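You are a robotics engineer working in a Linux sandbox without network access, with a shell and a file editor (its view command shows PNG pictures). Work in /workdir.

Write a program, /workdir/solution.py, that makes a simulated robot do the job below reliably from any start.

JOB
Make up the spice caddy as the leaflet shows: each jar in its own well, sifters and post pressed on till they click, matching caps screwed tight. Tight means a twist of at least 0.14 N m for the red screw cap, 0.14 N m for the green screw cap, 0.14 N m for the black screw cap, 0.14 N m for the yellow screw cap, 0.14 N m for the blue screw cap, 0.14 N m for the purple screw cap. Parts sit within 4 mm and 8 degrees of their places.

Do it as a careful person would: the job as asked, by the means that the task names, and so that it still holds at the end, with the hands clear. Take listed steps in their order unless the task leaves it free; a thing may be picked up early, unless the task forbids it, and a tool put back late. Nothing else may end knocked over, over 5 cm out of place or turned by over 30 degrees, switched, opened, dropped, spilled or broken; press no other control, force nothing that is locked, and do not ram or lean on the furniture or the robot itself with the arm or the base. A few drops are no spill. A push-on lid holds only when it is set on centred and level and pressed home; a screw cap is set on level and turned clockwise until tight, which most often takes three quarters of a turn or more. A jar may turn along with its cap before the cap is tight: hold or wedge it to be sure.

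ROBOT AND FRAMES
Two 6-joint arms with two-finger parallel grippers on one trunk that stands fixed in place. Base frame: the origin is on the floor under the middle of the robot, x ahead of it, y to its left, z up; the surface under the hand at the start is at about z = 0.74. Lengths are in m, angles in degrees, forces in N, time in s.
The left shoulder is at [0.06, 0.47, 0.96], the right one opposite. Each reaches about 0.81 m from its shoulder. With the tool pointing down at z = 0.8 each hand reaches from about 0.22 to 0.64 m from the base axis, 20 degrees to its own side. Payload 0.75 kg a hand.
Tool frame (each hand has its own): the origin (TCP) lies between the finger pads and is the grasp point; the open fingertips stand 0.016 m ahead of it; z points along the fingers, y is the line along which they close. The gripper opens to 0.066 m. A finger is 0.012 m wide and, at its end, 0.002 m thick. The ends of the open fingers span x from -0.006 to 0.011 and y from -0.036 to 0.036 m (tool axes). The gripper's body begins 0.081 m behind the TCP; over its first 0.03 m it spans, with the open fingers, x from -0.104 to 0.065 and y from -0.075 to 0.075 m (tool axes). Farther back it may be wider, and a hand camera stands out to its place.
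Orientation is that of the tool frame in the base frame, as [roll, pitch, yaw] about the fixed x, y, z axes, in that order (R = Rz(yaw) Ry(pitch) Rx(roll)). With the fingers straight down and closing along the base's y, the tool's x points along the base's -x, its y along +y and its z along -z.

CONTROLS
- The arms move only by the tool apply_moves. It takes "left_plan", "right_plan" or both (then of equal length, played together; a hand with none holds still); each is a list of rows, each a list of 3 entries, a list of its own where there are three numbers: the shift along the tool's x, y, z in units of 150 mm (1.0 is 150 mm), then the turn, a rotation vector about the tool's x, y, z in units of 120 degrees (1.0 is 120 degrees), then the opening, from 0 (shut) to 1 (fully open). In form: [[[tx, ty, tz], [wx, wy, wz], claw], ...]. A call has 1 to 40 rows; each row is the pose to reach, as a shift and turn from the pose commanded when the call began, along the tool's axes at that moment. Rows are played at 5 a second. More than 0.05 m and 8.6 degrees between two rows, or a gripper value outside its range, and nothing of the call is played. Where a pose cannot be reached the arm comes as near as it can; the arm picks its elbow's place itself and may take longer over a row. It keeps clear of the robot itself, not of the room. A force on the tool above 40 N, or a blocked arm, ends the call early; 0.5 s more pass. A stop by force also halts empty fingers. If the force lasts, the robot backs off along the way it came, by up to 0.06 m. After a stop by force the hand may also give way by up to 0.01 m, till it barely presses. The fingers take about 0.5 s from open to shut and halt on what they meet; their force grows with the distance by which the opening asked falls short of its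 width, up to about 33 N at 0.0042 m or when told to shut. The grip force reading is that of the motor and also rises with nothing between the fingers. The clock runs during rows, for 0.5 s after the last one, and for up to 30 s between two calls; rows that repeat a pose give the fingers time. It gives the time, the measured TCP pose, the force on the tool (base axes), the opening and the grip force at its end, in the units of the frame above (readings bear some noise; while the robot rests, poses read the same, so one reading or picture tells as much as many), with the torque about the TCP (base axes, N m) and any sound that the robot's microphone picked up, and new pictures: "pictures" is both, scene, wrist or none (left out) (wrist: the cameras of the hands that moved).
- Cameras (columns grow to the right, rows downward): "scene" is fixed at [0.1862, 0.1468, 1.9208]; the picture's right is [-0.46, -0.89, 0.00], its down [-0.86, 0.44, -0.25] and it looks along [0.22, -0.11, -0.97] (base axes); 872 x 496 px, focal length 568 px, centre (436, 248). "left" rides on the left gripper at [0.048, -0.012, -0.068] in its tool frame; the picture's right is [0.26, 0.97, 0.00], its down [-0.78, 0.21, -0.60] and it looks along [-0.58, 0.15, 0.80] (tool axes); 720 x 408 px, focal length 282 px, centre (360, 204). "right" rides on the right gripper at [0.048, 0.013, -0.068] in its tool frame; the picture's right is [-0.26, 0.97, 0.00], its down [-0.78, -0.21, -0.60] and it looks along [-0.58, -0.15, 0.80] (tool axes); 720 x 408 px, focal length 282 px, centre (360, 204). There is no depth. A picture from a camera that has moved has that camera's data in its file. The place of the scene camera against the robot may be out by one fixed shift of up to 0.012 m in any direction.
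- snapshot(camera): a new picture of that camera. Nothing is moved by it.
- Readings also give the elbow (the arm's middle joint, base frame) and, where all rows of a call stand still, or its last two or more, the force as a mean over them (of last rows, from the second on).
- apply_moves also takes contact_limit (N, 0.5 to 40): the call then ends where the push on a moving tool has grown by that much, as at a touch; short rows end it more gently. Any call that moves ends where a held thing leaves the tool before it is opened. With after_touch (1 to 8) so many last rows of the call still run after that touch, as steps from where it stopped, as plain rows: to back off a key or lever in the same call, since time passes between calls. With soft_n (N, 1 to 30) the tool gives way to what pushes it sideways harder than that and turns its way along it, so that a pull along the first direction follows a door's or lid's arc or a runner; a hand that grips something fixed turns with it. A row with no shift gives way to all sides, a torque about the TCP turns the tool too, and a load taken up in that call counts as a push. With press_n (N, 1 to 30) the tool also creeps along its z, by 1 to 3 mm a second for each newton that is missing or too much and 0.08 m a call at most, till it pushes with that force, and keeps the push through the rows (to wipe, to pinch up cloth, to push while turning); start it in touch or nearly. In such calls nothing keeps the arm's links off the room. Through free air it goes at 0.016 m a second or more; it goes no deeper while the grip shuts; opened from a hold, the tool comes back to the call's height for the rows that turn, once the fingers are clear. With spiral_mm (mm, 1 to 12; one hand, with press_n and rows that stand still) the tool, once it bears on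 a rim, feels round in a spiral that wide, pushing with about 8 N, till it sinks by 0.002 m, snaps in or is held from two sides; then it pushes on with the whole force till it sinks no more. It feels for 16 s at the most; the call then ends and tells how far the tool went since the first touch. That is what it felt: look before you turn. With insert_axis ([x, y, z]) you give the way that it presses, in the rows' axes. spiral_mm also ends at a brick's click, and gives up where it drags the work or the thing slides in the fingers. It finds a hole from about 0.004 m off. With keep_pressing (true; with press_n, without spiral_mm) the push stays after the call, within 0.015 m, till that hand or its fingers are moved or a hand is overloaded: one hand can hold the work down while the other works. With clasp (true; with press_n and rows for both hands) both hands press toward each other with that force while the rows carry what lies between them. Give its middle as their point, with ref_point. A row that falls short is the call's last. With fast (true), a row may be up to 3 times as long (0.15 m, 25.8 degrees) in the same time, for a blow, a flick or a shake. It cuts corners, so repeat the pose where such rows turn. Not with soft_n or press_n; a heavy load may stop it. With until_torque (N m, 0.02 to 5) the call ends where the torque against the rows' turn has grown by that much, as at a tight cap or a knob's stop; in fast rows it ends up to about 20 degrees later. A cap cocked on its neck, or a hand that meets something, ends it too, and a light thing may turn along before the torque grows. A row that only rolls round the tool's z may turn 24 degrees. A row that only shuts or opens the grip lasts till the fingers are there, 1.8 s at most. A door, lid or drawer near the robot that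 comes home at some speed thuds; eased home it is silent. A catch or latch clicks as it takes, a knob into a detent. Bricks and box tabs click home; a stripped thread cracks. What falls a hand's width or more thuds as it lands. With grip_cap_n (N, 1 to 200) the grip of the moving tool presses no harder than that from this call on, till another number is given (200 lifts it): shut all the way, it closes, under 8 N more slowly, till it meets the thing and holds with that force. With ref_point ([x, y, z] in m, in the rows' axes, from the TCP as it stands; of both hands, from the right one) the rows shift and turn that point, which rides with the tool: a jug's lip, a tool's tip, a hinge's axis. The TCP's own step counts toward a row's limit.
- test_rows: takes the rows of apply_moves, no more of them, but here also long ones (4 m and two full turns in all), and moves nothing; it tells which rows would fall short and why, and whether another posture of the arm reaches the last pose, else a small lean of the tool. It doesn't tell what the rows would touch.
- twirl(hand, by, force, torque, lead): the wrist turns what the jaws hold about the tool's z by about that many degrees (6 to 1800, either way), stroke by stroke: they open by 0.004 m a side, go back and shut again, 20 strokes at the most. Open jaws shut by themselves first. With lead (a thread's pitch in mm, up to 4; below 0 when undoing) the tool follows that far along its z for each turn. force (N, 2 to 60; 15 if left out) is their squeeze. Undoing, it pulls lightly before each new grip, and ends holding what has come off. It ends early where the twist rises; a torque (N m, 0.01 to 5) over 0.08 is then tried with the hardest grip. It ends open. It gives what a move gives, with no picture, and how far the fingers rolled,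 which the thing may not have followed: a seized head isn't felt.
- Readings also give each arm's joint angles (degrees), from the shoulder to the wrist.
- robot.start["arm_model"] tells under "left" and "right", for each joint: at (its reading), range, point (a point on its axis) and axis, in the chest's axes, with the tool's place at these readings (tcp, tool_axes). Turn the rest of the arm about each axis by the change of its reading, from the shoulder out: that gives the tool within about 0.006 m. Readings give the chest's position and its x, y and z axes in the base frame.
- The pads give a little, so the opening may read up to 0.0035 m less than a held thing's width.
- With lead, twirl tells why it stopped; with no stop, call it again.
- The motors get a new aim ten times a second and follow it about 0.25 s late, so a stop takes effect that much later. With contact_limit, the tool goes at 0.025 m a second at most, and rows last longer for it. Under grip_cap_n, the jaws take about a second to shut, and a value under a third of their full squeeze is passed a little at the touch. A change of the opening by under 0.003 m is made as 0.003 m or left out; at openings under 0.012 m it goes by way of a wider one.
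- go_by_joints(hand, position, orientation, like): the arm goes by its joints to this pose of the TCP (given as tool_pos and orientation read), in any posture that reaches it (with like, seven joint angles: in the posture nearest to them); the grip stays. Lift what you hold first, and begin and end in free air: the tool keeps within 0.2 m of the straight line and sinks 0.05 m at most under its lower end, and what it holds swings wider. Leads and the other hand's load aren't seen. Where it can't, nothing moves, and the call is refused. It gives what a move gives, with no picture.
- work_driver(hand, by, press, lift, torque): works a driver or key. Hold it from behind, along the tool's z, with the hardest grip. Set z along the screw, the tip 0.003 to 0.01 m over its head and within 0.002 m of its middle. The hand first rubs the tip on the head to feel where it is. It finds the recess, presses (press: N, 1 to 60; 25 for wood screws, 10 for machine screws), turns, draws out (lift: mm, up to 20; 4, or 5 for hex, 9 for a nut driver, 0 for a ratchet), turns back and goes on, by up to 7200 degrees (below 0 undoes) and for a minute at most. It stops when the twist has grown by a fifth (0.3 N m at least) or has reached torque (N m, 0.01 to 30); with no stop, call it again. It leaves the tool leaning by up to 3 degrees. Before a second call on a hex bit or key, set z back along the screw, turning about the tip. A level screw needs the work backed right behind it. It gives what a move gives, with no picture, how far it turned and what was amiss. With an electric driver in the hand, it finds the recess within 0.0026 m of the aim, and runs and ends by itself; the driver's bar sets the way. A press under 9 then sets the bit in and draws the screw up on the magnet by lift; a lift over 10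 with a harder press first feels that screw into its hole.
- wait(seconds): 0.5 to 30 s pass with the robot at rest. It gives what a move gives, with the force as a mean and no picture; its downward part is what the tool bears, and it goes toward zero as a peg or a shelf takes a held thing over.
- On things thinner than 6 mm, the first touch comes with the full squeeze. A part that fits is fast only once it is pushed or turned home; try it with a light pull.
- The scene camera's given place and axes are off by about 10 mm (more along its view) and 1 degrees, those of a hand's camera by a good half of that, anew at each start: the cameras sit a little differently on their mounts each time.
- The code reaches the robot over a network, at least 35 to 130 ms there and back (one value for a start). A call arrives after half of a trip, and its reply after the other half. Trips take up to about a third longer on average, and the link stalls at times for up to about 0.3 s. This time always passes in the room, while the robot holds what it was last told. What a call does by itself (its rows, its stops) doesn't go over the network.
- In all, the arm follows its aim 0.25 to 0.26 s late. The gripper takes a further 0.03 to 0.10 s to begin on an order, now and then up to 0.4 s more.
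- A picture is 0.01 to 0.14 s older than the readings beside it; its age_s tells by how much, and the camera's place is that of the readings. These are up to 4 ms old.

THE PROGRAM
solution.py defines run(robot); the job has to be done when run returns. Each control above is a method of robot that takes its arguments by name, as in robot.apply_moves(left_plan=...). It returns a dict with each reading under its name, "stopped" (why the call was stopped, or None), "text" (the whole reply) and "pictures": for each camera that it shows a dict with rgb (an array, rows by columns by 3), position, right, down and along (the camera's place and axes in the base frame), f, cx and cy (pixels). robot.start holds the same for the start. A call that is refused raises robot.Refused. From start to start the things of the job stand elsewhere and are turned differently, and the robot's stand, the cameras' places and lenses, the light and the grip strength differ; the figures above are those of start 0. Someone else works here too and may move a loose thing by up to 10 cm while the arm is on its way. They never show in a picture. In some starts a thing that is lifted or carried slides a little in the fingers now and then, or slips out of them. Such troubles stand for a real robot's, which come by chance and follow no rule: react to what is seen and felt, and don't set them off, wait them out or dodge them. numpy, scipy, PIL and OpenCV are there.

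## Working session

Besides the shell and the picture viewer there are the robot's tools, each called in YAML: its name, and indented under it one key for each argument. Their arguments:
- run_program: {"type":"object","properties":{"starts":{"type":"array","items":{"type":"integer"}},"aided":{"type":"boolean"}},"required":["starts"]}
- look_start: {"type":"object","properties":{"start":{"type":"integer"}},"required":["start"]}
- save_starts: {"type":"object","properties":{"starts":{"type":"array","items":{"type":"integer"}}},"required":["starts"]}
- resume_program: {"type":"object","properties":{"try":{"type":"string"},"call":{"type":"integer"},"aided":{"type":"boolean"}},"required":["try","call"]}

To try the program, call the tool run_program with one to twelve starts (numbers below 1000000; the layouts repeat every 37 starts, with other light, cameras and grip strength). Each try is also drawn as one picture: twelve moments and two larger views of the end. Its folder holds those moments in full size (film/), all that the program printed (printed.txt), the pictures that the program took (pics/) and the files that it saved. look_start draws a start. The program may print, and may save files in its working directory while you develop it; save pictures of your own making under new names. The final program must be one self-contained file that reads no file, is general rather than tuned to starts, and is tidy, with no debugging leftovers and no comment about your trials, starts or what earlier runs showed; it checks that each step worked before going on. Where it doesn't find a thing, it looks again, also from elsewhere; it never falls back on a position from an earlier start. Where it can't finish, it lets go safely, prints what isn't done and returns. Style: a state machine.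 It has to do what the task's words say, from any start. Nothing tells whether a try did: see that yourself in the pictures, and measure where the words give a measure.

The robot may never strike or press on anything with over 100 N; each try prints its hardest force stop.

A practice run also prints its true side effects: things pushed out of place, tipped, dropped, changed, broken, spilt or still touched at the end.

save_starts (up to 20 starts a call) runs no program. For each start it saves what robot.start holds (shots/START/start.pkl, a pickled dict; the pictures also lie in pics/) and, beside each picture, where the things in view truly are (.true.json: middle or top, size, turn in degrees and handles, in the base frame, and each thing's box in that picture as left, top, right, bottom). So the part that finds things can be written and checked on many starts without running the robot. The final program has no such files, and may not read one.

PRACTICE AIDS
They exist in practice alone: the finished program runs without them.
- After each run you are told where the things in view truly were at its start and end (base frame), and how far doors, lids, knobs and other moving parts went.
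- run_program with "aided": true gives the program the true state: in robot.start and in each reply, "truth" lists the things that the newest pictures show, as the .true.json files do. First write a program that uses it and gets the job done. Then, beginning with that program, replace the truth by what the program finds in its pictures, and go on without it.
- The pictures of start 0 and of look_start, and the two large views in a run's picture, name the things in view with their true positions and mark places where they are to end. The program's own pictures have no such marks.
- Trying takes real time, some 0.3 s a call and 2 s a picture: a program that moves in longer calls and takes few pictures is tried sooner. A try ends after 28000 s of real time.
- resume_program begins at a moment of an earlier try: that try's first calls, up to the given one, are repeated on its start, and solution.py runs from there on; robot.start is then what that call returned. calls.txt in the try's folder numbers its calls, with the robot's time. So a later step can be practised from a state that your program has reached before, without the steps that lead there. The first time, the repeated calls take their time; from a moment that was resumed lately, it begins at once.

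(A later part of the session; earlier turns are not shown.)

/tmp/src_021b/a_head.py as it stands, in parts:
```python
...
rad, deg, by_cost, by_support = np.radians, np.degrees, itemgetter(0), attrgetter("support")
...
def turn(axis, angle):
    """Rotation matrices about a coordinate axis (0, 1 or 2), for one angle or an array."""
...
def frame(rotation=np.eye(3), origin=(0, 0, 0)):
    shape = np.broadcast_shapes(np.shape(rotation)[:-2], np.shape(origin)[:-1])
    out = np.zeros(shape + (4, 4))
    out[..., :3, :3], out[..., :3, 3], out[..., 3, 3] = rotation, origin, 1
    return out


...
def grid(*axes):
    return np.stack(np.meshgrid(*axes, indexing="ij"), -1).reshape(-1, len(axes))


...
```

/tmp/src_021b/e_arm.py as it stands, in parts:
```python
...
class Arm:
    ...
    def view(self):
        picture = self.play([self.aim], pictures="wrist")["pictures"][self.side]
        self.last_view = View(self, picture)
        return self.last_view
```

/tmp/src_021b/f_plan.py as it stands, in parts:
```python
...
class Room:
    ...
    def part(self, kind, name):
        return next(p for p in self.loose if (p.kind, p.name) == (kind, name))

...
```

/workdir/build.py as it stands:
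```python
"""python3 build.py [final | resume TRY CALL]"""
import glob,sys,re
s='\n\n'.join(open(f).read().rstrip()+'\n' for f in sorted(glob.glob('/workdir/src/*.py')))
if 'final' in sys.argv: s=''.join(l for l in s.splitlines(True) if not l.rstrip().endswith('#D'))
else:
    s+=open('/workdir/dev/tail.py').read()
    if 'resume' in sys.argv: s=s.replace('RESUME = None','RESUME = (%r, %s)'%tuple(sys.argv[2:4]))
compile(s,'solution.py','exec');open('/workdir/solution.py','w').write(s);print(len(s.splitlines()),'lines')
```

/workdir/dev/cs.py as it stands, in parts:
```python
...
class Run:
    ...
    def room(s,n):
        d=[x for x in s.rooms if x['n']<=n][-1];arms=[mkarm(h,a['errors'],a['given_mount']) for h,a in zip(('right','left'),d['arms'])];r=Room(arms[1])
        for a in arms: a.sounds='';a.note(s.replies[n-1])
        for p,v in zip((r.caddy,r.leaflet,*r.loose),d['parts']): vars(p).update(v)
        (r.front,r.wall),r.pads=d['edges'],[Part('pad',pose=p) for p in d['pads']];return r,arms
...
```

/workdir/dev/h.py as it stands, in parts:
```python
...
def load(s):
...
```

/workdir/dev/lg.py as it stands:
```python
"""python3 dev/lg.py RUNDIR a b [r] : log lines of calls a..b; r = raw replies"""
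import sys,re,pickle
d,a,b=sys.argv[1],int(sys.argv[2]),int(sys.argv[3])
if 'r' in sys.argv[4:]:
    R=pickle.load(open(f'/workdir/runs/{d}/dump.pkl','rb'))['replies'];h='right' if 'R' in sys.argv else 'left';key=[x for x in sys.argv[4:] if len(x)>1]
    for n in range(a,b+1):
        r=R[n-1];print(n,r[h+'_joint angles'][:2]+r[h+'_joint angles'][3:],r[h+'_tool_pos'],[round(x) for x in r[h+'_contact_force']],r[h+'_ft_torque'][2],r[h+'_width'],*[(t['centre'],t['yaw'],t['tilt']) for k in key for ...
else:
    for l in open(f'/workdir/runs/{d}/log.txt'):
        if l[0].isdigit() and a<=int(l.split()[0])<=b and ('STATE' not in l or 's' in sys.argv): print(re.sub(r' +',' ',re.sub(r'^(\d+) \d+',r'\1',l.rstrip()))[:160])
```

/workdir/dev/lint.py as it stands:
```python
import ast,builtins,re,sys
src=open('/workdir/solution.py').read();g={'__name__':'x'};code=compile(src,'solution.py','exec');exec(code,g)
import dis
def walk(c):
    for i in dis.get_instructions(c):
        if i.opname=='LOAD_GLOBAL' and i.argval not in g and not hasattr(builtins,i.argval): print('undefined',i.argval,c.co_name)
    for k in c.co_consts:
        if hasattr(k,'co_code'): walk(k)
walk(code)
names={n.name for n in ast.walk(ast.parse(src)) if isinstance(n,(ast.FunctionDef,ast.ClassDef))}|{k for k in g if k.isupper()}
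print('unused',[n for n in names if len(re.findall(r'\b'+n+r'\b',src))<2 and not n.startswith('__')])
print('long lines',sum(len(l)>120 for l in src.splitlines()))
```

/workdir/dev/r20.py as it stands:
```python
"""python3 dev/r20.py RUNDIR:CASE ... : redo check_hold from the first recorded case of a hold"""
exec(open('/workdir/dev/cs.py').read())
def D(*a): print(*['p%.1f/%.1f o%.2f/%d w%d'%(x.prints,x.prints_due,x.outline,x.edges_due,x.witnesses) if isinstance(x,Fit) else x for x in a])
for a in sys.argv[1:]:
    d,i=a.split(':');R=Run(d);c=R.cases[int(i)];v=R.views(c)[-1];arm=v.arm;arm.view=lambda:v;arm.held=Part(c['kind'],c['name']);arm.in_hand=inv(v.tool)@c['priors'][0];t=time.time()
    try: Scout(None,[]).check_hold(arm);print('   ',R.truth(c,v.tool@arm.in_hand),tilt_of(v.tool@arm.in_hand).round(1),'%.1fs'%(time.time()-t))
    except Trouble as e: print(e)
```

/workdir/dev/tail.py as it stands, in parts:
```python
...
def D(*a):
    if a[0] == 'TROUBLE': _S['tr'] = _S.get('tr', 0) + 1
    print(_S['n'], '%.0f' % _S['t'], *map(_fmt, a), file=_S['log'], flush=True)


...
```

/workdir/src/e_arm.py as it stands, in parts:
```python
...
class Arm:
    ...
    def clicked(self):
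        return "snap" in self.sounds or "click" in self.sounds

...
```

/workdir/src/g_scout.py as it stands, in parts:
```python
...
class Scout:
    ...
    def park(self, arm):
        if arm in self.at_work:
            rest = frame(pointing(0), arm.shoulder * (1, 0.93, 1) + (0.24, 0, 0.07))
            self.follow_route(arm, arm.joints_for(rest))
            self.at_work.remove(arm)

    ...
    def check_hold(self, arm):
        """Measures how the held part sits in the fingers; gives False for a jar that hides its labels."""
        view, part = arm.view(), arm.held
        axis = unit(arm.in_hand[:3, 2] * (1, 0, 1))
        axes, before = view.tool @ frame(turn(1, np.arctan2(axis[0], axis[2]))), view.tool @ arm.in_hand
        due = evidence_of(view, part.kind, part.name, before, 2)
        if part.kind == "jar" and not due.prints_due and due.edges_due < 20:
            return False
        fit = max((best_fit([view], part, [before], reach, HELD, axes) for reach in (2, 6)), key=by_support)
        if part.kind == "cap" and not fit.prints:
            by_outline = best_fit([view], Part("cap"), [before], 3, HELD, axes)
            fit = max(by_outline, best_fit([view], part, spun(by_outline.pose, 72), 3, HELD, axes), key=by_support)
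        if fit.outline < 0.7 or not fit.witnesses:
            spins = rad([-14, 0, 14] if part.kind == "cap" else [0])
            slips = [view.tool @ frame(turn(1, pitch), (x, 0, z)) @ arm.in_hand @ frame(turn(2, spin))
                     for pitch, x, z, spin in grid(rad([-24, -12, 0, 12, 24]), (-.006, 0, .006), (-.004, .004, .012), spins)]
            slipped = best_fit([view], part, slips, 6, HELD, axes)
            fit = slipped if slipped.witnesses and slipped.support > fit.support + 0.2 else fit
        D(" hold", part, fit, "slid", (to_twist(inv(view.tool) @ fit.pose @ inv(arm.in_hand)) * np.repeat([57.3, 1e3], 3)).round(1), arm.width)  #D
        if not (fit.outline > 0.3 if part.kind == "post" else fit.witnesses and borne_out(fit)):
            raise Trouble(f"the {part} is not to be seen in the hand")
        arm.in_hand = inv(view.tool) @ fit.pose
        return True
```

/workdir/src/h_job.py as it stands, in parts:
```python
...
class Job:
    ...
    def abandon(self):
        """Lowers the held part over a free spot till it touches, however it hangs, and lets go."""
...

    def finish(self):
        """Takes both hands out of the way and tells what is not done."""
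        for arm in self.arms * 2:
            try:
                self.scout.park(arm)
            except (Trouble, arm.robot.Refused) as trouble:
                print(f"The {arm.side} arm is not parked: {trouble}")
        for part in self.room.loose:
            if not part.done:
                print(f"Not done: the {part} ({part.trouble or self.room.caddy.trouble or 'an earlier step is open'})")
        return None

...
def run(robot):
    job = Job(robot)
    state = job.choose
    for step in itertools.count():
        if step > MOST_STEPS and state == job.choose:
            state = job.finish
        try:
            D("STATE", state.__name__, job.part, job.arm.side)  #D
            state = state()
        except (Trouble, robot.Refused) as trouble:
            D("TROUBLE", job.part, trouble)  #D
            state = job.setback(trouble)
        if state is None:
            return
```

View /workdir/v/q.png

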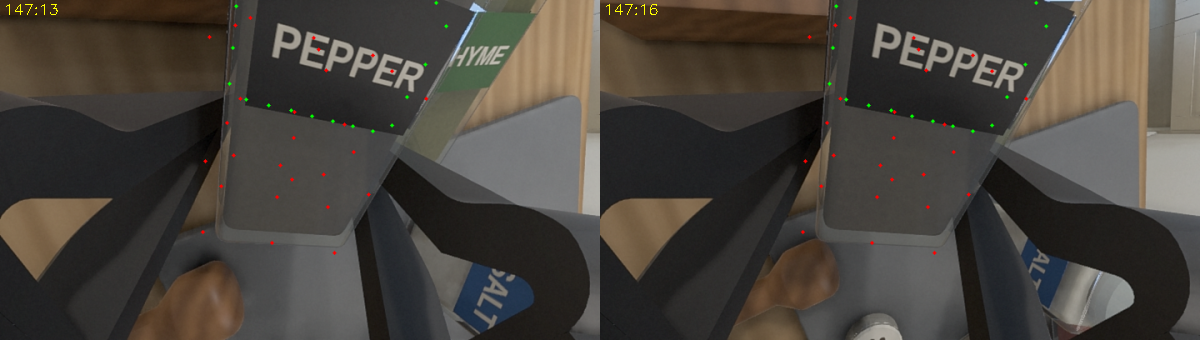

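```bash
cd /workdir && cat runs/01[89]_*/log.txt runs/02[01]_*/log.txt | grep '!!' | awk '{print $4,$5,$6,$10,$11,$12,$13}' | sed 's/[0-9]//g' | sort | uniq -c; for d in runs/019_* runs/02[01]_*; do echo $d $(grep -E '!! (snap|pop|click|thud|crack)' $d/log.txt | awk '{print $1$4}'); done; python3 - <<'E'
import pickle
x=pickle.load(open('/workdir/runs/021_start129/dump.pkl','rb'))
last=None
for n,r in enumerate(x['replies'],1):
    if n>750:
        o=[(t['name'][:12],t['centre'],t['tilt']) for t in r.get('truth',[]) if abs(t['centre'][0]-.405)<.02 and abs(t['centre'][1]-.178)<.02 and t['centre'][2]>.82]
        if o and o!=last: print(n,o,r.get('heard'));last=o
E
```

```text
      9 None stopped in hand): the arm was
      4 None stopped in hand): the force on
      5 None stopped in hand): the held thing
    178 None stopped in hand): the torque grew
      1 pop None     
    193 snap None     
      1 snap stopped in hand): the torque grew
runs/019_start107 594snap 657snap 720snap 783snap 826snap 863snap
runs/019_start108 746snap 816snap 876snap 911snap 973snap 1038snap 1753snap
runs/019_start109 540snap 604snap 643snap 683snap 752snap 817snap 1554snap
runs/019_start110 836snap 905snap 972snap
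runs/019_start111 478snap 539snap 579snap 617snap 650snap 712snap
runs/019_start112 518snap 579snap 642snap 690snap 729snap 1336snap
runs/019_start113 683snap 747snap 810snap 849snap 929snap 961snap
runs/019_start114 526snap 611snap 671snap 739snap 825snap 885snap 1564snap
runs/020_start115 473snap 509snap 570snap 634snap 717snap 805snap 1473snap
runs/020_start116 503snap 563snap 624snap 675snap 733snap 793snap 1479snap
runs/020_start117 460snap 530snap 588snap 630snap 708snap 743snap 1465snap
runs/020_start118 608snap 658snap 719snap 756snap 794snap 1419snap
runs/020_start119 580snap 643snap 678snap 715snap 775snap 837snap 1520snap
runs/020_start120 538snap 574snap 643snap 682snap 719snap 806snap 1580snap
runs/020_start121 828snap 898snap 931snap 969snap 1027snap 1678snap
runs/020_start122 498snap 568snap 638snap 673snap 708snap 773snap 1494snap
runs/021_start123 643snap 679snap 719snap 779snap 846snap 889snap 1662snap
runs/021_start124 586snap 652snap 689snap 727snap 784snap 1365snap
runs/021_start125 531snap 591snap 626snap 668snap 731snap 769snap 1476snap
runs/021_start126 534snap 596snap 662snap 703snap 738snap 797snap 1558snap
runs/021_start127 583snap 624snap 660snap 739snap 791snap 827snap 1509snap
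runs/021_start128 515snap 549snap 612snap 670snap 712snap 770snap 1420snap
runs/021_start129 576snap 612snap 647snap 690snap 761snap 762pop 848snap 1332snap 1519snap
runs/021_start147 579snap 616snap 680snap 747snap 787snap 848snap 1562snap
751 [('sifter', [0.406, 0.18, 0.869], 0)] None
752 [('sifter', [0.406, 0.179, 0.866], 1)] None
753 [('sifter', [0.405, 0.178, 0.863], 1)] None
754 [('sifter', [0.405, 0.178, 0.857], 1)] None
755 [('sifter', [0.406, 0.178, 0.853], 1)] None
756 [('sifter', [0.406, 0.178, 0.852], 1)] None
758 [('sifter', [0.406, 0.178, 0.852], 0)] None
761 [('sifter', [0.405, 0.178, 0.851], 0)] snap
762 [('sifter', [0.407, 0.177, 0.853], 1)] pop
763 [('sifter', [0.406, 0.178, 0.852], 0)] None
1180 [('sifter', [0.405, 0.178, 0.852], 0)] None
1205 [('sifter', [0.406, 0.178, 0.852], 0)] None
1237 [('sifter', [0.405, 0.178, 0.852], 0)] None
1289 [('green screw ', [0.412, 0.177, 0.951], 3), ('sifter', [0.405, 0.178, 0.852], 0)] None
1290 [('green screw ', [0.411, 0.177, 0.951], 4), ('sifter', [0.405, 0.178, 0.852], 0)] None
1291 [('sifter', [0.405, 0.178, 0.852], 0)] None
1293 [('green screw ', [0.404, 0.178, 0.888], 0), ('sifter', [0.405, 0.178, 0.852], 0)] None
1294 [('green screw ', [0.404, 0.178, 0.887], 0), ('sifter', [0.405, 0.178, 0.852], 0)] None
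1295 [('green screw ', [0.405, 0.177, 0.878], 0), ('sifter', [0.405, 0.178, 0.852], 0)] None
1296 [('green screw ', [0.405, 0.178, 0.873], 1), ('sifter', [0.405, 0.178, 0.852], 0)] None
1297 [('green screw ', [0.405, 0.177, 0.869], 1), ('sifter', [0.405, 0.178, 0.852], 0)] None
1298 [('green screw ', [0.406, 0.177, 0.866], 1), ('sifter', [0.405, 0.178, 0.852], 0)] None
1299 [('green screw ', [0.406, 0.177, 0.86], 1), ('sifter', [0.406, 0.177, 0.853], 0)] None
1300 [('green screw ', [0.405, 0.178, 0.854], 1), ('sifter', [0.405, 0.178, 0.852], 0)] None
1301 [('green screw ', [0.405, 0.179, 0.852], 1), ('sifter', [0.405, 0.179, 0.853], 1)] None
1302 [('green screw ', [0.405, 0.178, 0.852], 1), ('sifter', [0.405, 0.179, 0.853], 1)] None
1303 [('green screw ', [0.404, 0.178, 0.852], 0), ('sifter', [0.403, 0.178, 0.852], 0)] None
1321 [('green screw ', [0.403, 0.178, 0.852], 0), ('sifter', [0.403, 0.178, 0.852], 0)] None
1322 [('green screw ', [0.403, 0.178, 0.852], 0), ('sifter', [0.404, 0.178, 0.852], 0)] None
1323 [('green screw ', [0.404, 0.178, 0.849], 1), ('sifter', [0.404, 0.178, 0.852], 0)] None
1324 [('green screw ', [0.404, 0.178, 0.849], 0), ('sifter', [0.404, 0.178, 0.852], 0)] None
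1325 [('green screw ', [0.404, 0.179, 0.849], 0), ('sifter', [0.404, 0.179, 0.852], 0)] None
1330 [('green screw ', [0.405, 0.179, 0.849], 0), ('sifter', [0.405, 0.179, 0.852], 0)] None
1332 [('green screw ', [0.404, 0.178, 0.847], 0), ('sifter', [0.404, 0.178, 0.851], 0)] snap
1333 [('green screw ', [0.405, 0.178, 0.847], 0), ('sifter', [0.405, 0.178, 0.851], 0)] None
1334 [('green screw ', [0.405, 0.178, 0.847], 0), ('sifter', [0.404, 0.178, 0.851], 0)] None
1335 [('green screw ', [0.404, 0.178, 0.847], 0), ('sifter', [0.404, 0.178, 0.851], 0)] None
1349 [('green screw ', [0.404, 0.179, 0.847], 0), ('sifter', [0.404, 0.179, 0.851], 0)] None
1352 [('green screw ', [0.404, 0.178, 0.847], 0), ('sifter', [0.404, 0.178, 0.851], 0)] None
1449 [('green screw ', [0.404, 0.179, 0.847], 0), ('sifter', [0.404, 0.178, 0.851], 0)] None
1450 [('green screw ', [0.404, 0.179, 0.847], 0), ('sifter', [0.404, 0.179, 0.851], 0)] None
```

```bash
cd /workdir && python3 - <<'E'
from dev.ed import *
sub('e','''        return "snap" in self.sounds or "click" in self.sounds''','''        """Whether something has clicked home, and has not popped off again."""
        return max(self.sounds.rfind("snap"), self.sounds.rfind("click")) > self.sounds.rfind("pop")''')
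cut('g','''            spins = rad([-14''','''            slipped = best_fit''','''            spin, cant = rad({"cap": (10, 0), "jar": (0, 7)}.get(part.kind, (0, 0)))
            slips = [view.tool @ frame(turn(1, pitch) @ turn(0, k * cant), (x, 0, z)) @ arm.in_hand @ frame(turn(2, k * spin))
                     for pitch, x, z, k in grid(rad([-24, -12, 0, 12, 24]), (-.006, 0, .006), (-.004, .004, .012),
                                                (-1, 0, 1) if spin or cant else (0,))]
''')
E
python3 dev/r20.py 021_start147:13 | cut -c1-250; python3 dev/lg.py 021_start124 786 830 | cut -c1-420; python3 dev/lg.py 021_start124 812 819 r R | cut -c1-200; python3 dev/lg.py 021_start124 1000 1035 | cut -c1-200; python3 dev/lg.py 021_start124 1008 1019 r R | cut -c1-200
```

```text
 hold pepper jar p1.0/1.0 o0.65/12 w1 slid [ 7.3  3.4  0.   2.   0.7 -0.7] 0.0439
    (array([-0.00197385,  0.0026155 ,  0.00147039]), {'name': 'square pepper jar', 'centre': [0.531, 0.258, 0.806], 'size': [0.044, 0.044, 0.104], 'yaw': 157.0, 'tilt': 60, 'foot_top_z': [0.76, 0.853]}) 56.7 1.3s
788 plans salt cap [(8.7, 'right', 30, False)]
793 update salt cap p2.0/2.0 o0.92/113 w2 [ 0.7241 -0.385 0.7529] t1.1 #123 moved [-0.8 -0.2 -0.1]
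797 creep 24.4/2.3 10.4/0.7 3.3/0.6 0.0/0.8 [-12. -2. 4.]
798 grip 0.0445
800 hold salt cap p0.8/1.0 o0.85/34 w1 [ 0.7228 -0.3844 0.7723] t1.7 #125 slid [ 0.5 2.5 0.6 0.6 0.3 -0.9] 0.0445
802 hold salt cap p0.9/1.0 o0.79/34 w1 [ 0.3356 -0.0784 0.7814] t0.4 #126 slid [ 0.3 -0.2 -0.1 0.1 0. 0.1] 0.0445
809 creep 14.3/2.8 6.7/1.1 2.3/1.4 1.5/0.8 1.7/2.0 1.7/1.9 1.7/2.0 [-0. -0. 9.]
814 update salt cap p1.0/1.0 o0.89/57 w1 [ 0.339 -0.0794 0.7531] t0.8 #128 moved [ 0.4 -0.5 0.1]
814 plans salt cap [(0.7, 'left', 10, True)]
816 short [-0.7 4.5 -7.7 0.8 4.3 -0.6] time: 1256.4
816 TROUBLE salt cap the arm fell short
819 plans salt cap [(1.0, 'left', 10, True)]
821 update salt cap p1.0/1.0 o0.86/53 w1 [ 0.3389 -0.0788 0.7532] t0.3 #129 moved [-0.4 0.7 0.1]
826 creep 32.5/1.7 16.8/0.7 6.4/2.1 2.4/0.2 0.0/0.4 [-2. 4. 2.]
827 grip 0.0448
829 hold salt cap p1.0/1.0 o0.80/30 w1 [ 0.338 -0.0786 0.776 ] t0.2 #130 slid [-0.1 0.3 0.2 0.5 -0.1 -0.4] 0.0448
812 [69.9, 34.9, 97.3, -40.1, 51.9, 114.9] [0.311, -0.0792, 0.7988] [3, 6, -4] 0.01 0.0566
813 [69.9, 34.7, 97.5, -39.8, 52.1, 114.5] [0.31, -0.0805, 0.7995] [2, 4, -5] 0.0 0.0656
814 [69.9, 34.6, 97.5, -39.8, 52.1, 114.5] [0.31, -0.0805, 0.7996] [1, 3, -4] 0.02 0.0656
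815 [6.8, -22.4, 117.9, 2.9, 83.7, 10.3] [0.2992, -0.4314, 1.0314] [3, 0, 2] -0.08 0.0656
816 [6.8, -22.5, 118.1, 3.2, 83.8, 10.1] [0.2978, -0.4309, 1.0311] [4, 1, 1] -0.04 0.0656
817 [6.8, -22.5, 118.2, 3.2, 83.8, 10.1] [0.2977, -0.4309, 1.0311] [4, 1, 1] -0.07 0.0656
818 [6.8, -22.5, 118.2, 3.2, 83.8, 10.1] [0.2976, -0.4309, 1.031] [3, 1, 0] -0.06 0.0656
819 [6.8, -22.5, 118.2, 3.2, 83.8, 10.0] [0.2975, -0.4309, 1.0309] [2, 2, 2] -0.07 0.0656
1007 update mustard cap p2.0/2.0 o0.71/92 w2 [0.4411 0.1997 0.8473] t0.2 err[ 2 -1 0] tt0 #157 moved [-0.3 0.2 -0.3]
1007 screwed mustard cap aside 0.2 high -5.4 tilt 0.2
1007 plans pepper cap [(0.3, 'right', 10, True)]
1012 update pepper cap p2.0/2.0 o0.86/110 w2 [ 0.6491 -0.4445 0.753 ] t0.2 err[ 1 -2 0] tt0 #158 moved [-0.8 0. -0. ]
1017 creep 22.8/6.8 11.7/5.1 8.6/4.8 8.4/4.7 8.1/4.7 [-3. 2. 12.]
1017 TROUBLE pepper cap the fingers did not get round the pepper cap
1020 plans pepper cap [(0.3, 'right', 10, True)]
1024 update pepper cap p2.0/2.0 o0.90/109 w2 [ 0.6496 -0.4447 0.7529] t0.4 err[ 1 -3 0] tt0 #159 moved [ 0.4 -0.1 -0. ]
1030 creep 22.2/4.4 12.8/0.9 6.0/0.2 3.0/1.0 2.2/2.4 0.9/0.1 [-6. 0. 2.]
1031 grip 0.0448
1033 hold pepper cap p1.0/1.0 o0.83/33 w1 [ 0.6491 -0.4449 0.7732] t2.9 err[ 2 -2 0] tt1 #161 slid [-0. 2.7 0.7 -1. -0.1 0.8] 0.0448
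1008 [7.0, -23.3, 119.0, 3.1, 84.0, 10.4] [0.2928, -0.4306, 1.0298] [0, 0, -1] 0.03 0.066
1009 [9.7, 44.9, 69.2, -6.2, 61.4, 58.2] [0.5992, -0.3977, 0.8099] [2, 0, 1] 0.06 0.066
1010 [9.7, 44.9, 69.3, -6.3, 61.2, 58.2] [0.5996, -0.3975, 0.8089] [0, 0, 1] 0.06 0.066
1011 [5.1, 53.3, 53.8, -5.4, 67.5, 52.8] [0.641, -0.4362, 0.8047] [0, 0, 3] 0.06 0.066
1012 [5.1, 53.4, 53.9, -5.4, 67.3, 52.8] [0.641, -0.436, 0.8035] [0, 0, 2] 0.07 0.066
1013 [5.0, 55.7, 54.1, -5.5, 65.0, 53.0] [0.6411, -0.4363, 0.7798] [-4, -2, 2] 0.02 0.066
1014 [4.9, 56.8, 54.1, -5.8, 62.7, 53.1] [0.6458, -0.4383, 0.7693] [-1, 1, 1] 0.06 0.066
1015 [4.8, 57.1, 54.1, -5.8, 62.4, 53.3] [0.6458, -0.439, 0.7662] [-9, -1, 6] 0.12 0.0658
1016 [4.8, 57.2, 54.1, -5.8, 62.0, 53.3] [0.6471, -0.4391, 0.7662] [-7, 0, 7] 0.09 0.0658
1017 [4.8, 57.2, 54.1, -5.9, 61.7, 53.3] [0.6482, -0.4394, 0.766] [-3, 2, 12] 0.1 0.0657
1018 [4.9, 57.6, 52.8, -5.4, 63.0, 53.3] [0.6488, -0.4359, 0.768] [-9, -2, 2] 0.08 0.066
1019 [5.1, 58.0, 51.8, -4.9, 63.9, 53.3] [0.65, -0.433, 0.7693] [-11, -1, 1] 0.02 0.066
```

```bash
cd /workdir && python3 - <<'E'
from dev.ed import *
cut('h','    def finish(self):','        for part in self.room.loose:\n            if not part.done','''    def finish(self):
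        """Puts down what is still held, takes both hands out of the way and tells what is not done."""
        for self.arm in self.arms * 2:
            try:
                if self.arm.held:
                    self.abandon()
                self.scout.park(self.arm)
            except (Trouble, self.arm.robot.Refused) as trouble:
                print(f"The {self.arm.side} arm is not parked: {trouble}")
''')
sub('h','except (Trouble, robot.Refused) as trouble:\n            D(','except (Trouble, robot.Refused, np.linalg.LinAlgError, cv2.error) as trouble:\n            D(')
E
python3 build.py && python3 dev/lint.py
```

```text
2420 lines
unused []
long lines 25
```

run_program:
  starts: [130,131,132,133,134,135,136,155,158,161]
  aided: true

```text
start 130: the program ran to its end; ended at 2009 s after 1462 calls; force stops 0; side effects: none; picture: runs/022_start130/film.png
truly, at the start (base frame, m): spice caddy middle [0.519, 0.119, 0.769], turned -87.0 degrees; square paprika jar middle [0.449, 0.371, 0.802], turned 84.0 degrees; square thyme jar middle [0.605, 0.351, 0.802], turned -11.0 degrees; square pepper jar middle [0.31, 0.28, 0.792], turned -4.0 degrees; square mustard jar middle [0.501, 0.502, 0.802], turned -80.0 degrees; square salt jar middle [0.313, 0.538, 0.802], turned -41.0 degrees; square onion jar middle [0.497, 0.597, 0.792], turned -65.0 degrees; sifter middle [0.355, 0.138, 0.746], turned -41.0 degrees; red screw cap middle [0.592, -0.175, 0.763], turned 13.0 degrees; sifter middle [0.329, -0.198, 0.756], turned 172.0 degrees; green screw cap middle [0.396, -0.4, 0.753], turned -131.0 degrees; sifter middle [0.466, -0.127, 0.756], turned 129.0 degrees; black screw cap middle [0.627, -0.404, 0.753], turned 2.0 degrees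; sifter middle [0.323, -0.411, 0.746], turned 173.0 degrees; yellow screw cap middle [0.5, -0.307, 0.763], turned -88.0 degrees; sifter middle [0.346, 0.017, 0.746], turned 78.0 degrees
truly, at the end (base frame, m): spice caddy middle [0.449, 0.183, 0.769], turned -88.0 degrees; square paprika jar middle [0.401, 0.262, 0.802], turned -1.0 degrees; square thyme jar middle [0.403, 0.182, 0.802], turned -91.0 degrees; square pepper jar middle [0.406, 0.102, 0.802], turned -91.0 degrees; square mustard jar middle [0.493, 0.264, 0.802], turned 179.0 degrees; square salt jar middle [0.495, 0.184, 0.802], turned -91.0 degrees; square onion jar middle [0.498, 0.104, 0.802], turned -91.0 degrees; red screw cap middle [0.401, 0.262, 0.847], turned -71.0 degrees; green screw cap middle [0.403, 0.182, 0.847], turned 118.0 degrees; black screw cap middle [0.406, 0.102, 0.847], turned -88.0 degrees; yellow screw cap middle [0.493, 0.264, 0.847], turned 178.0 degrees; blue screw cap middle [0.495, 0.184, 0.847], turned 73.0 degrees; purple screw cap middle [0.498, 0.104, 0.847], turned -2.0 degrees; carrying post middle [0.449, 0.183, 0.847], turned -36.0 degrees; slate board middle [0.449, 0.45, 0.745], turned -87.0 degrees; tea light middle [0.4, -0.567, 0.748], turned -90.0 degrees

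start 131: the program ran to its end; ended at 2558 s after 1654 calls; force stops 0; side effects: none; picture: runs/022_start131/film.png
truly, at the start (base frame, m): spice caddy middle [0.521, 0.097, 0.769], turned -93.0 degrees; square paprika jar middle [0.318, 0.621, 0.762], turned -68.0 degrees; square thyme jar middle [0.575, 0.275, 0.792], turned -34.0 degrees; square pepper jar middle [0.42, 0.576, 0.795], turned -30.0 degrees; square mustard jar middle [0.51, 0.475, 0.802], turned -83.0 degrees; square salt jar middle [0.501, 0.386, 0.802], turned -119.0 degrees; square onion jar middle [0.361, 0.159, 0.792], turned 11.0 degrees; sifter middle [0.354, -0.23, 0.756], turned 159.0 degrees; red screw cap middle [0.659, -0.359, 0.753], turned -87.0 degrees; sifter middle [0.356, 0.029, 0.746], turned 10.0 degrees; green screw cap middle [0.553, -0.189, 0.763], turned -3.0 degrees; sifter middle [0.319, -0.354, 0.756], turned 29.0 degrees; black screw cap middle [0.385, -0.389, 0.753], turned -81.0 degrees; sifter middle [0.703, -0.151, 0.746], turned -76.0 degrees; yellow screw cap middle [0.496, -0.319, 0.763], turned -90.0 degrees; sifter middle [0.486, -0.082, 0.746], turned -88.0 degrees
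truly, at the end (base frame, m): spice caddy middle [0.409, 0.132, 0.769], turned -93.0 degrees; square paprika jar middle [0.367, 0.214, 0.802], turned -96.0 degrees; square thyme jar middle [0.363, 0.134, 0.802], turned -96.0 degrees; square pepper jar middle [0.359, 0.054, 0.802], turned 174.0 degrees; square mustard jar middle [0.459, 0.209, 0.802], turned 174.0 degrees; square salt jar middle [0.455, 0.13, 0.802], turned 174.0 degrees; square onion jar middle [0.451, 0.05, 0.802], turned 84.0 degrees; red screw cap middle [0.367, 0.214, 0.847], turned 175.0 degrees; green screw cap middle [0.363, 0.134, 0.847], turned -156.0 degrees; black screw cap middle [0.359, 0.054, 0.847], turned 86.0 degrees; yellow screw cap middle [0.459, 0.209, 0.847], turned 174.0 degrees; blue screw cap middle [0.455, 0.13, 0.847], turned -80.0 degrees; purple screw cap middle [0.451, 0.05, 0.847], turned -32.0 degrees; carrying post middle [0.409, 0.132, 0.847], turned 2.0 degrees; slate board middle [0.455, 0.427, 0.745], turned -90.0 degrees; tea light middle [0.4, -0.567, 0.748], turned -90.0 degrees

start 132: the program ran to its end; ended at 2072 s after 1479 calls; force stops 0; side effects: none; picture: runs/022_start132/film.png
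truly, at the start (base frame, m): spice caddy middle [0.505, 0.092, 0.769], turned -90.0 degrees; square paprika jar middle [0.313, 0.185, 0.792], turned 91.0 degrees; square thyme jar middle [0.524, 0.302, 0.792], turned -141.0 degrees; square pepper jar middle [0.701, 0.463, 0.762], turned -75.0 degrees; square mustard jar middle [0.504, 0.502, 0.802], turned -90.0 degrees; square salt jar middle [0.519, 0.375, 0.802], turned -117.0 degrees; square onion jar middle [0.38, 0.264, 0.792], turned 43.0 degrees; sifter middle [0.601, -0.247, 0.756], turned 165.0 degrees; red screw cap middle [0.678, -0.281, 0.753], turned 13.0 degrees; sifter middle [0.328, -0.434, 0.746], turned -137.0 degrees; green screw cap middle [0.339, -0.019, 0.753], turned 119.0 degrees; sifter middle [0.521, -0.085, 0.746], turned 123.0 degrees; black screw cap middle [0.621, -0.408, 0.753], turned -32.0 degrees; sifter middle [0.468, -0.427, 0.746], turned -151.0 degrees; yellow screw cap middle [0.496, -0.319, 0.763], turned -90.0 degrees; sifter middle [0.298, -0.092, 0.746], turned 15.0 degrees
truly, at the end (base frame, m): spice caddy middle [0.445, 0.167, 0.769], turned -91.0 degrees; square paprika jar middle [0.401, 0.248, 0.802], turned 176.0 degrees; square thyme jar middle [0.399, 0.168, 0.802], turned -4.0 degrees; square pepper jar middle [0.397, 0.088, 0.802], turned -94.0 degrees; square mustard jar middle [0.492, 0.246, 0.802], turned -94.0 degrees; square salt jar middle [0.491, 0.166, 0.802], turned 176.0 degrees; square onion jar middle [0.489, 0.086, 0.802], turned 86.0 degrees; red screw cap middle [0.401, 0.248, 0.847], turned -22.0 degrees; green screw cap middle [0.399, 0.168, 0.847], turned 25.0 degrees; black screw cap middle [0.397, 0.088, 0.847], turned -169.0 degrees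; yellow screw cap middle [0.492, 0.246, 0.847], turned -15.0 degrees; blue screw cap middle [0.491, 0.166, 0.847], turned -54.0 degrees; purple screw cap middle [0.489, 0.086, 0.847], turned 49.0 degrees; carrying post middle [0.445, 0.167, 0.847], turned -115.0 degrees; tea light middle [0.4, -0.567, 0.748], turned -90.0 degrees; slate board middle [0.444, 0.461, 0.745], turned -97.0 degrees

start 133: the program ran to its end; ended at 2145 s after 1529 calls; force stops 0; side effects: none; picture: runs/022_start133/film.png
truly, at the start (base frame, m): spice caddy middle [0.505, 0.042, 0.769], turned -90.0 degrees; square paprika jar middle [0.534, 0.221, 0.792], turned -177.0 degrees; square thyme jar middle [0.626, 0.214, 0.792], turned -71.0 degrees; square pepper jar middle [0.415, 0.467, 0.802], turned -117.0 degrees; square mustard jar middle [0.506, 0.459, 0.802], turned -78.0 degrees; square salt jar middle [0.309, 0.593, 0.762], turned -84.0 degrees; square onion jar middle [0.34, 0.174, 0.792], turned -13.0 degrees; sifter middle [0.616, -0.127, 0.746], turned -126.0 degrees; red screw cap middle [0.527, -0.301, 0.763], turned 33.0 degrees; sifter middle [0.326, -0.059, 0.746], turned 75.0 degrees; green screw cap middle [0.663, -0.385, 0.753], turned 13.0 degrees; sifter middle [0.489, -0.131, 0.746], turned -152.0 degrees; black screw cap middle [0.408, -0.424, 0.759], turned -69.0 degrees; sifter middle [0.376, -0.298, 0.756], turned -111.0 degrees; yellow screw cap middle [0.496, -0.369, 0.763], turned -90.0 degrees; sifter middle [0.507, -0.46, 0.746], turned -109.0 degrees
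truly, at the end (base frame, m): spice caddy middle [0.393, 0.136, 0.769], turned -90.0 degrees; square paprika jar middle [0.347, 0.216, 0.802], turned 177.0 degrees; square thyme jar middle [0.347, 0.136, 0.802], turned 177.0 degrees; square pepper jar middle [0.347, 0.056, 0.802], turned -93.0 degrees; square mustard jar middle [0.439, 0.216, 0.802], turned -93.0 degrees; square salt jar middle [0.439, 0.136, 0.802], turned -93.0 degrees; square onion jar middle [0.439, 0.057, 0.802], turned -92.0 degrees; red screw cap middle [0.347, 0.216, 0.847], turned -138.0 degrees; green screw cap middle [0.347, 0.136, 0.847], turned -136.0 degrees; black screw cap middle [0.347, 0.056, 0.847], turned -123.0 degrees; yellow screw cap middle [0.439, 0.216, 0.847], turned 87.0 degrees; blue screw cap middle [0.439, 0.136, 0.847], turned 163.0 degrees; purple screw cap middle [0.439, 0.057, 0.847], turned -80.0 degrees; carrying post middle [0.393, 0.136, 0.847], turned -99.0 degrees; slate board middle [0.456, 0.406, 0.745], turned -85.0 degrees; tea light middle [0.4, -0.617, 0.748], turned -90.0 degrees

start 134: the program ran to its end; ended at 2243 s after 1667 calls; force stops 0; side effects: none; picture: runs/022_start134/film.png
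truly, at the start (base frame, m): spice caddy middle [0.528, 0.041, 0.769], turned -91.0 degrees; square paprika jar middle [0.334, 0.088, 0.792], turned -167.0 degrees; square thyme jar middle [0.339, 0.219, 0.762], turned 20.0 degrees; square pepper jar middle [0.478, 0.542, 0.792], turned -79.0 degrees; square mustard jar middle [0.527, 0.443, 0.802], turned -89.0 degrees; square salt jar middle [0.397, 0.226, 0.792], turned 60.0 degrees; square onion jar middle [0.596, 0.316, 0.802], turned -58.0 degrees; sifter middle [0.338, -0.247, 0.756], turned -102.0 degrees; red screw cap middle [0.369, -0.059, 0.753], turned 14.0 degrees; sifter middle [0.504, -0.492, 0.746], turned 150.0 degrees; green screw cap middle [0.421, -0.206, 0.763], turned 123.0 degrees; sifter middle [0.489, -0.135, 0.746], turned 69.0 degrees; black screw cap middle [0.402, -0.426, 0.759], turned 43.0 degrees; sifter middle [0.376, 0.015, 0.746], turned 76.0 degrees; yellow screw cap middle [0.496, -0.369, 0.763], turned -90.0 degrees; sifter middle [0.295, -0.128, 0.746], turned 83.0 degrees
truly, at the end (base frame, m): spice caddy middle [0.419, 0.138, 0.769], turned -91.0 degrees; square paprika jar middle [0.375, 0.219, 0.802], turned 176.0 degrees; square thyme jar middle [0.372, 0.14, 0.802], turned 179.0 degrees; square pepper jar middle [0.371, 0.059, 0.802], turned 176.0 degrees; square mustard jar middle [0.466, 0.217, 0.802], turned 176.0 degrees; square salt jar middle [0.465, 0.137, 0.802], turned 176.0 degrees; square onion jar middle [0.463, 0.057, 0.802], turned -94.0 degrees; red screw cap middle [0.375, 0.219, 0.847], turned -77.0 degrees; green screw cap middle [0.372, 0.14, 0.847], turned -2.0 degrees; black screw cap middle [0.371, 0.059, 0.847], turned -3.0 degrees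; yellow screw cap middle [0.466, 0.217, 0.847], turned 176.0 degrees; blue screw cap middle [0.465, 0.137, 0.847], turned 116.0 degrees; purple screw cap middle [0.463, 0.057, 0.847], turned -143.0 degrees; carrying post middle [0.419, 0.138, 0.847], turned -68.0 degrees; slate board middle [0.468, 0.401, 0.745], turned -96.0 degrees; tea light middle [0.4, -0.617, 0.748], turned -90.0 degrees

start 135: the program ran to its end; ended at 2030 s after 1412 calls; force stops 0; side effects: none; picture: runs/022_start135/film.png
truly, at the start (base frame, m): spice caddy middle [0.535, 0.075, 0.769], turned -69.0 degrees; square paprika jar middle [0.34, 0.528, 0.792], turned 170.0 degrees; square thyme jar middle [0.352, 0.186, 0.762], turned 5.0 degrees; square pepper jar middle [0.505, 0.532, 0.796], turned 135.0 degrees; square mustard jar middle [0.538, 0.428, 0.802], turned -85.0 degrees; square salt jar middle [0.345, 0.403, 0.802], turned -122.0 degrees; square onion jar middle [0.634, 0.301, 0.802], turned 60.0 degrees; sifter middle [0.448, -0.203, 0.756], turned -96.0 degrees; red screw cap middle [0.532, -0.225, 0.763], turned -60.0 degrees; sifter middle [0.361, -0.063, 0.746], turned -17.0 degrees; green screw cap middle [0.701, -0.409, 0.753], turned 140.0 degrees; sifter middle [0.445, -0.358, 0.756], turned -42.0 degrees; black screw cap middle [0.44, -0.448, 0.753], turned -147.0 degrees; sifter middle [0.705, -0.204, 0.746], turned 97.0 degrees; yellow screw cap middle [0.546, -0.369, 0.763], turned -90.0 degrees; sifter middle [0.631, -0.244, 0.756], turned -169.0 degrees
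truly, at the end (base frame, m): spice caddy middle [0.4, 0.129, 0.769], turned -88.0 degrees; square paprika jar middle [0.351, 0.207, 0.802], turned 89.0 degrees; square thyme jar middle [0.354, 0.127, 0.802], turned 179.0 degrees; square pepper jar middle [0.356, 0.047, 0.802], turned -1.0 degrees; square mustard jar middle [0.443, 0.21, 0.802], turned 179.0 degrees; square salt jar middle [0.446, 0.13, 0.802], turned 179.0 degrees; square onion jar middle [0.448, 0.05, 0.802], turned -1.0 degrees; red screw cap middle [0.351, 0.207, 0.847], turned 164.0 degrees; green screw cap middle [0.354, 0.127, 0.847], turned 13.0 degrees; black screw cap middle [0.356, 0.047, 0.847], turned 87.0 degrees; yellow screw cap middle [0.443, 0.21, 0.847], turned 150.0 degrees; blue screw cap middle [0.446, 0.13, 0.847], turned -122.0 degrees; purple screw cap middle [0.448, 0.05, 0.847], turned 39.0 degrees; carrying post middle [0.4, 0.129, 0.847], turned 42.0 degrees; slate board middle [0.481, 0.382, 0.745], turned -92.0 degrees; tea light middle [0.45, -0.617, 0.748], turned -90.0 degrees

start 136: the program ran to its end; ended at 2424 s after 1767 calls; force stops 0; side effects: none; picture: runs/022_start136/film.png
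truly, at the start (base frame, m): spice caddy middle [0.514, 0.045, 0.769], turned -97.0 degrees; square paprika jar middle [0.379, 0.593, 0.762], turned -143.0 degrees; square thyme jar middle [0.337, 0.449, 0.802], turned -33.0 degrees; square pepper jar middle [0.651, 0.426, 0.792], turned -76.0 degrees; square mustard jar middle [0.484, 0.45, 0.802], turned -81.0 degrees; square salt jar middle [0.511, 0.226, 0.762], turned 26.0 degrees; square onion jar middle [0.342, 0.119, 0.792], turned 138.0 degrees; sifter middle [0.306, -0.468, 0.746], turned 93.0 degrees; red screw cap middle [0.421, -0.291, 0.763], turned 88.0 degrees; sifter middle [0.631, -0.216, 0.752], turned -160.0 degrees; green screw cap middle [0.493, -0.183, 0.763], turned 31.0 degrees; sifter middle [0.511, -0.485, 0.746], turned -45.0 degrees; black screw cap middle [0.636, -0.422, 0.758], turned -97.0 degrees; sifter middle [0.603, -0.137, 0.746], turned -109.0 degrees; yellow screw cap middle [0.496, -0.369, 0.763], turned -90.0 degrees; sifter middle [0.353, -0.244, 0.756], turned 104.0 degrees
truly, at the end (base frame, m): spice caddy middle [0.393, 0.123, 0.769], turned -97.0 degrees; square paprika jar middle [0.357, 0.208, 0.802], turned -10.0 degrees; square thyme jar middle [0.347, 0.129, 0.802], turned -100.0 degrees; square pepper jar middle [0.337, 0.05, 0.802], turned 170.0 degrees; square mustard jar middle [0.449, 0.196, 0.802], turned 170.0 degrees; square salt jar middle [0.438, 0.117, 0.802], turned 80.0 degrees; square onion jar middle [0.428, 0.038, 0.802], turned 170.0 degrees; red screw cap middle [0.357, 0.208, 0.847], turned -16.0 degrees; green screw cap middle [0.347, 0.129, 0.847], turned -102.0 degrees; black screw cap middle [0.337, 0.05, 0.847], turned 152.0 degrees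; yellow screw cap middle [0.449, 0.196, 0.847], turned -175.0 degrees; blue screw cap middle [0.438, 0.117, 0.847], turned 19.0 degrees; purple screw cap middle [0.428, 0.038, 0.847], turned 64.0 degrees; carrying post middle [0.393, 0.123, 0.847], turned 25.0 degrees; slate board middle [0.431, 0.4, 0.745], turned -88.0 degrees; tea light middle [0.4, -0.617, 0.748], turned -90.0 degrees

start 155: the program ran to its end; ended at 2104 s after 1486 calls; force stops 0; side effects: none; picture: runs/022_start155/film.png
truly, at the start (base frame, m): spice caddy middle [0.555, 0.042, 0.769], turned -90.0 degrees; square paprika jar middle [0.53, 0.214, 0.792], turned 171.0 degrees; square thyme jar middle [0.519, 0.281, 0.802], turned -1.0 degrees; square pepper jar middle [0.708, 0.437, 0.792], turned -132.0 degrees; square mustard jar middle [0.555, 0.431, 0.802], turned -84.0 degrees; square salt jar middle [0.381, 0.409, 0.802], turned 24.0 degrees; square onion jar middle [0.427, 0.197, 0.762], turned -85.0 degrees; sifter middle [0.641, -0.353, 0.756], turned -67.0 degrees; red screw cap middle [0.634, -0.141, 0.753], turned 131.0 degrees; sifter middle [0.592, -0.49, 0.746], turned -85.0 degrees; green screw cap middle [0.498, -0.442, 0.753], turned 80.0 degrees; sifter middle [0.446, -0.207, 0.756], turned 0.0 degrees; black screw cap middle [0.716, -0.314, 0.753], turned -143.0 degrees; sifter middle [0.346, -0.124, 0.746], turned 127.0 degrees; yellow screw cap middle [0.546, -0.369, 0.763], turned -90.0 degrees; sifter middle [0.357, -0.009, 0.746], turned -65.0 degrees
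truly, at the end (base frame, m): spice caddy middle [0.405, 0.136, 0.769], turned -90.0 degrees; square paprika jar middle [0.359, 0.216, 0.802], turned 90.0 degrees; square thyme jar middle [0.359, 0.135, 0.802], turned 88.0 degrees; square pepper jar middle [0.36, 0.055, 0.802], turned -93.0 degrees; square mustard jar middle [0.451, 0.216, 0.802], turned 177.0 degrees; square salt jar middle [0.451, 0.136, 0.802], turned -93.0 degrees; square onion jar middle [0.452, 0.056, 0.802], turned 177.0 degrees; red screw cap middle [0.436, -0.057, 0.753], turned 159.0 degrees; green screw cap middle [0.359, 0.135, 0.847], turned -95.0 degrees; black screw cap middle [0.36, 0.055, 0.847], turned -153.0 degrees; yellow screw cap middle [0.451, 0.216, 0.847], turned 175.0 degrees; blue screw cap middle [0.451, 0.136, 0.847], turned 42.0 degrees; sifter middle [0.674, -0.233, 0.755], turned 126.0 degrees; purple screw cap middle [0.452, 0.056, 0.847], turned -65.0 degrees; carrying post middle [0.405, 0.136, 0.847], turned -132.0 degrees; slate board middle [0.499, 0.384, 0.745], turned -91.0 degrees
Not done: the paprika sifter (there is no way to take the paprika sifter)
Not done: the paprika cap (an earlier step is open)

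start 158: the program ran to its end; ended at 2336 s after 1625 calls; force stops 0; side effects: none; picture: runs/022_start158/film.png
truly, at the start (base frame, m): spice caddy middle [0.493, 0.135, 0.769], turned -90.0 degrees; square paprika jar middle [0.476, 0.694, 0.762], turned 56.0 degrees; square thyme jar middle [0.552, 0.467, 0.802], turned 157.0 degrees; square pepper jar middle [0.606, 0.318, 0.762], turned -84.0 degrees; square mustard jar middle [0.514, 0.545, 0.802], turned -77.0 degrees; square salt jar middle [0.336, 0.306, 0.792], turned -73.0 degrees; square onion jar middle [0.384, 0.462, 0.802], turned 62.0 degrees; sifter middle [0.309, 0.205, 0.746], turned 140.0 degrees; red screw cap middle [0.508, -0.149, 0.763], turned 116.0 degrees; sifter middle [0.573, -0.259, 0.756], turned -101.0 degrees; green screw cap middle [0.46, -0.052, 0.753], turned 12.0 degrees; sifter middle [0.296, 0.074, 0.746], turned -93.0 degrees; black screw cap middle [0.575, -0.353, 0.753], turned 147.0 degrees; sifter middle [0.365, -0.392, 0.746], turned 112.0 degrees; yellow screw cap middle [0.496, -0.269, 0.763], turned -90.0 degrees; sifter middle [0.464, -0.347, 0.746], turned -76.0 degrees
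truly, at the end (base frame, m): spice caddy middle [0.442, 0.179, 0.769], turned -91.0 degrees; square paprika jar middle [0.398, 0.26, 0.802], turned 86.0 degrees; square thyme jar middle [0.396, 0.18, 0.802], turned 176.0 degrees; square pepper jar middle [0.394, 0.1, 0.802], turned 176.0 degrees; square mustard jar middle [0.49, 0.258, 0.802], turned -94.0 degrees; square salt jar middle [0.488, 0.178, 0.802], turned -4.0 degrees; square onion jar middle [0.486, 0.098, 0.802], turned -4.0 degrees; red screw cap middle [0.398, 0.26, 0.847], turned -2.0 degrees; green screw cap middle [0.396, 0.18, 0.847], turned 177.0 degrees; black screw cap middle [0.394, 0.1, 0.847], turned 30.0 degrees; yellow screw cap middle [0.49, 0.258, 0.847], turned 177.0 degrees; blue screw cap middle [0.488, 0.178, 0.847], turned -78.0 degrees; purple screw cap middle [0.486, 0.098, 0.847], turned 101.0 degrees; carrying post middle [0.442, 0.179, 0.847], turned 20.0 degrees; tea light middle [0.4, -0.517, 0.748], turned -90.0 degrees; gravy crock middle [0.335, -0.612, 0.768], turned -90.0 degrees

start 161: the program ran to its end; ended at 2105 s after 1470 calls; force stops 0; side effects: none; picture: runs/022_start161/film.png
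truly, at the start (base frame, m): spice caddy middle [0.544, 0.047, 0.769], turned -91.0 degrees; square paprika jar middle [0.387, 0.224, 0.792], turned -83.0 degrees; square thyme jar middle [0.389, 0.157, 0.792], turned 176.0 degrees; square pepper jar middle [0.355, 0.433, 0.802], turned 8.0 degrees; square mustard jar middle [0.552, 0.423, 0.802], turned -80.0 degrees; square salt jar middle [0.585, 0.274, 0.802], turned -17.0 degrees; square onion jar middle [0.763, 0.343, 0.769], turned -87.0 degrees; sifter middle [0.381, -0.047, 0.746], turned 92.0 degrees; red screw cap middle [0.677, -0.235, 0.761], turned 52.0 degrees; sifter middle [0.514, -0.187, 0.756], turned 103.0 degrees; green screw cap middle [0.366, -0.149, 0.753], turned 101.0 degrees; sifter middle [0.57, -0.5, 0.746], turned 92.0 degrees; black screw cap middle [0.648, -0.443, 0.753], turned 138.0 degrees; sifter middle [0.428, -0.169, 0.753], turned -89.0 degrees; yellow screw cap middle [0.546, -0.369, 0.763], turned -90.0 degrees; sifter middle [0.457, -0.494, 0.746], turned 174.0 degrees
truly, at the end (base frame, m): spice caddy middle [0.392, 0.123, 0.769], turned -90.0 degrees; square paprika jar middle [0.346, 0.203, 0.802], turned 177.0 degrees; square thyme jar middle [0.346, 0.123, 0.802], turned -93.0 degrees; square pepper jar middle [0.347, 0.043, 0.802], turned -92.0 degrees; square mustard jar middle [0.438, 0.203, 0.802], turned 177.0 degrees; square salt jar middle [0.438, 0.123, 0.802], turned -2.0 degrees; square onion jar middle [0.439, 0.043, 0.802], turned -3.0 degrees; red screw cap middle [0.346, 0.203, 0.847], turned -2.0 degrees; green screw cap middle [0.346, 0.123, 0.847], turned 42.0 degrees; black screw cap middle [0.347, 0.043, 0.847], turned 58.0 degrees; yellow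 screw cap middle [0.438, 0.203, 0.847], turned 146.0 degrees; blue screw cap middle [0.438, 0.123, 0.847], turned 52.0 degrees; purple screw cap middle [0.439, 0.043, 0.847], turned 162.0 degrees; carrying post middle [0.392, 0.123, 0.847], turned 22.0 degrees; slate board middle [0.5, 0.372, 0.745], turned -87.0 degrees; tea light middle [0.45, -0.617, 0.748], turned -90.0 degrees
```

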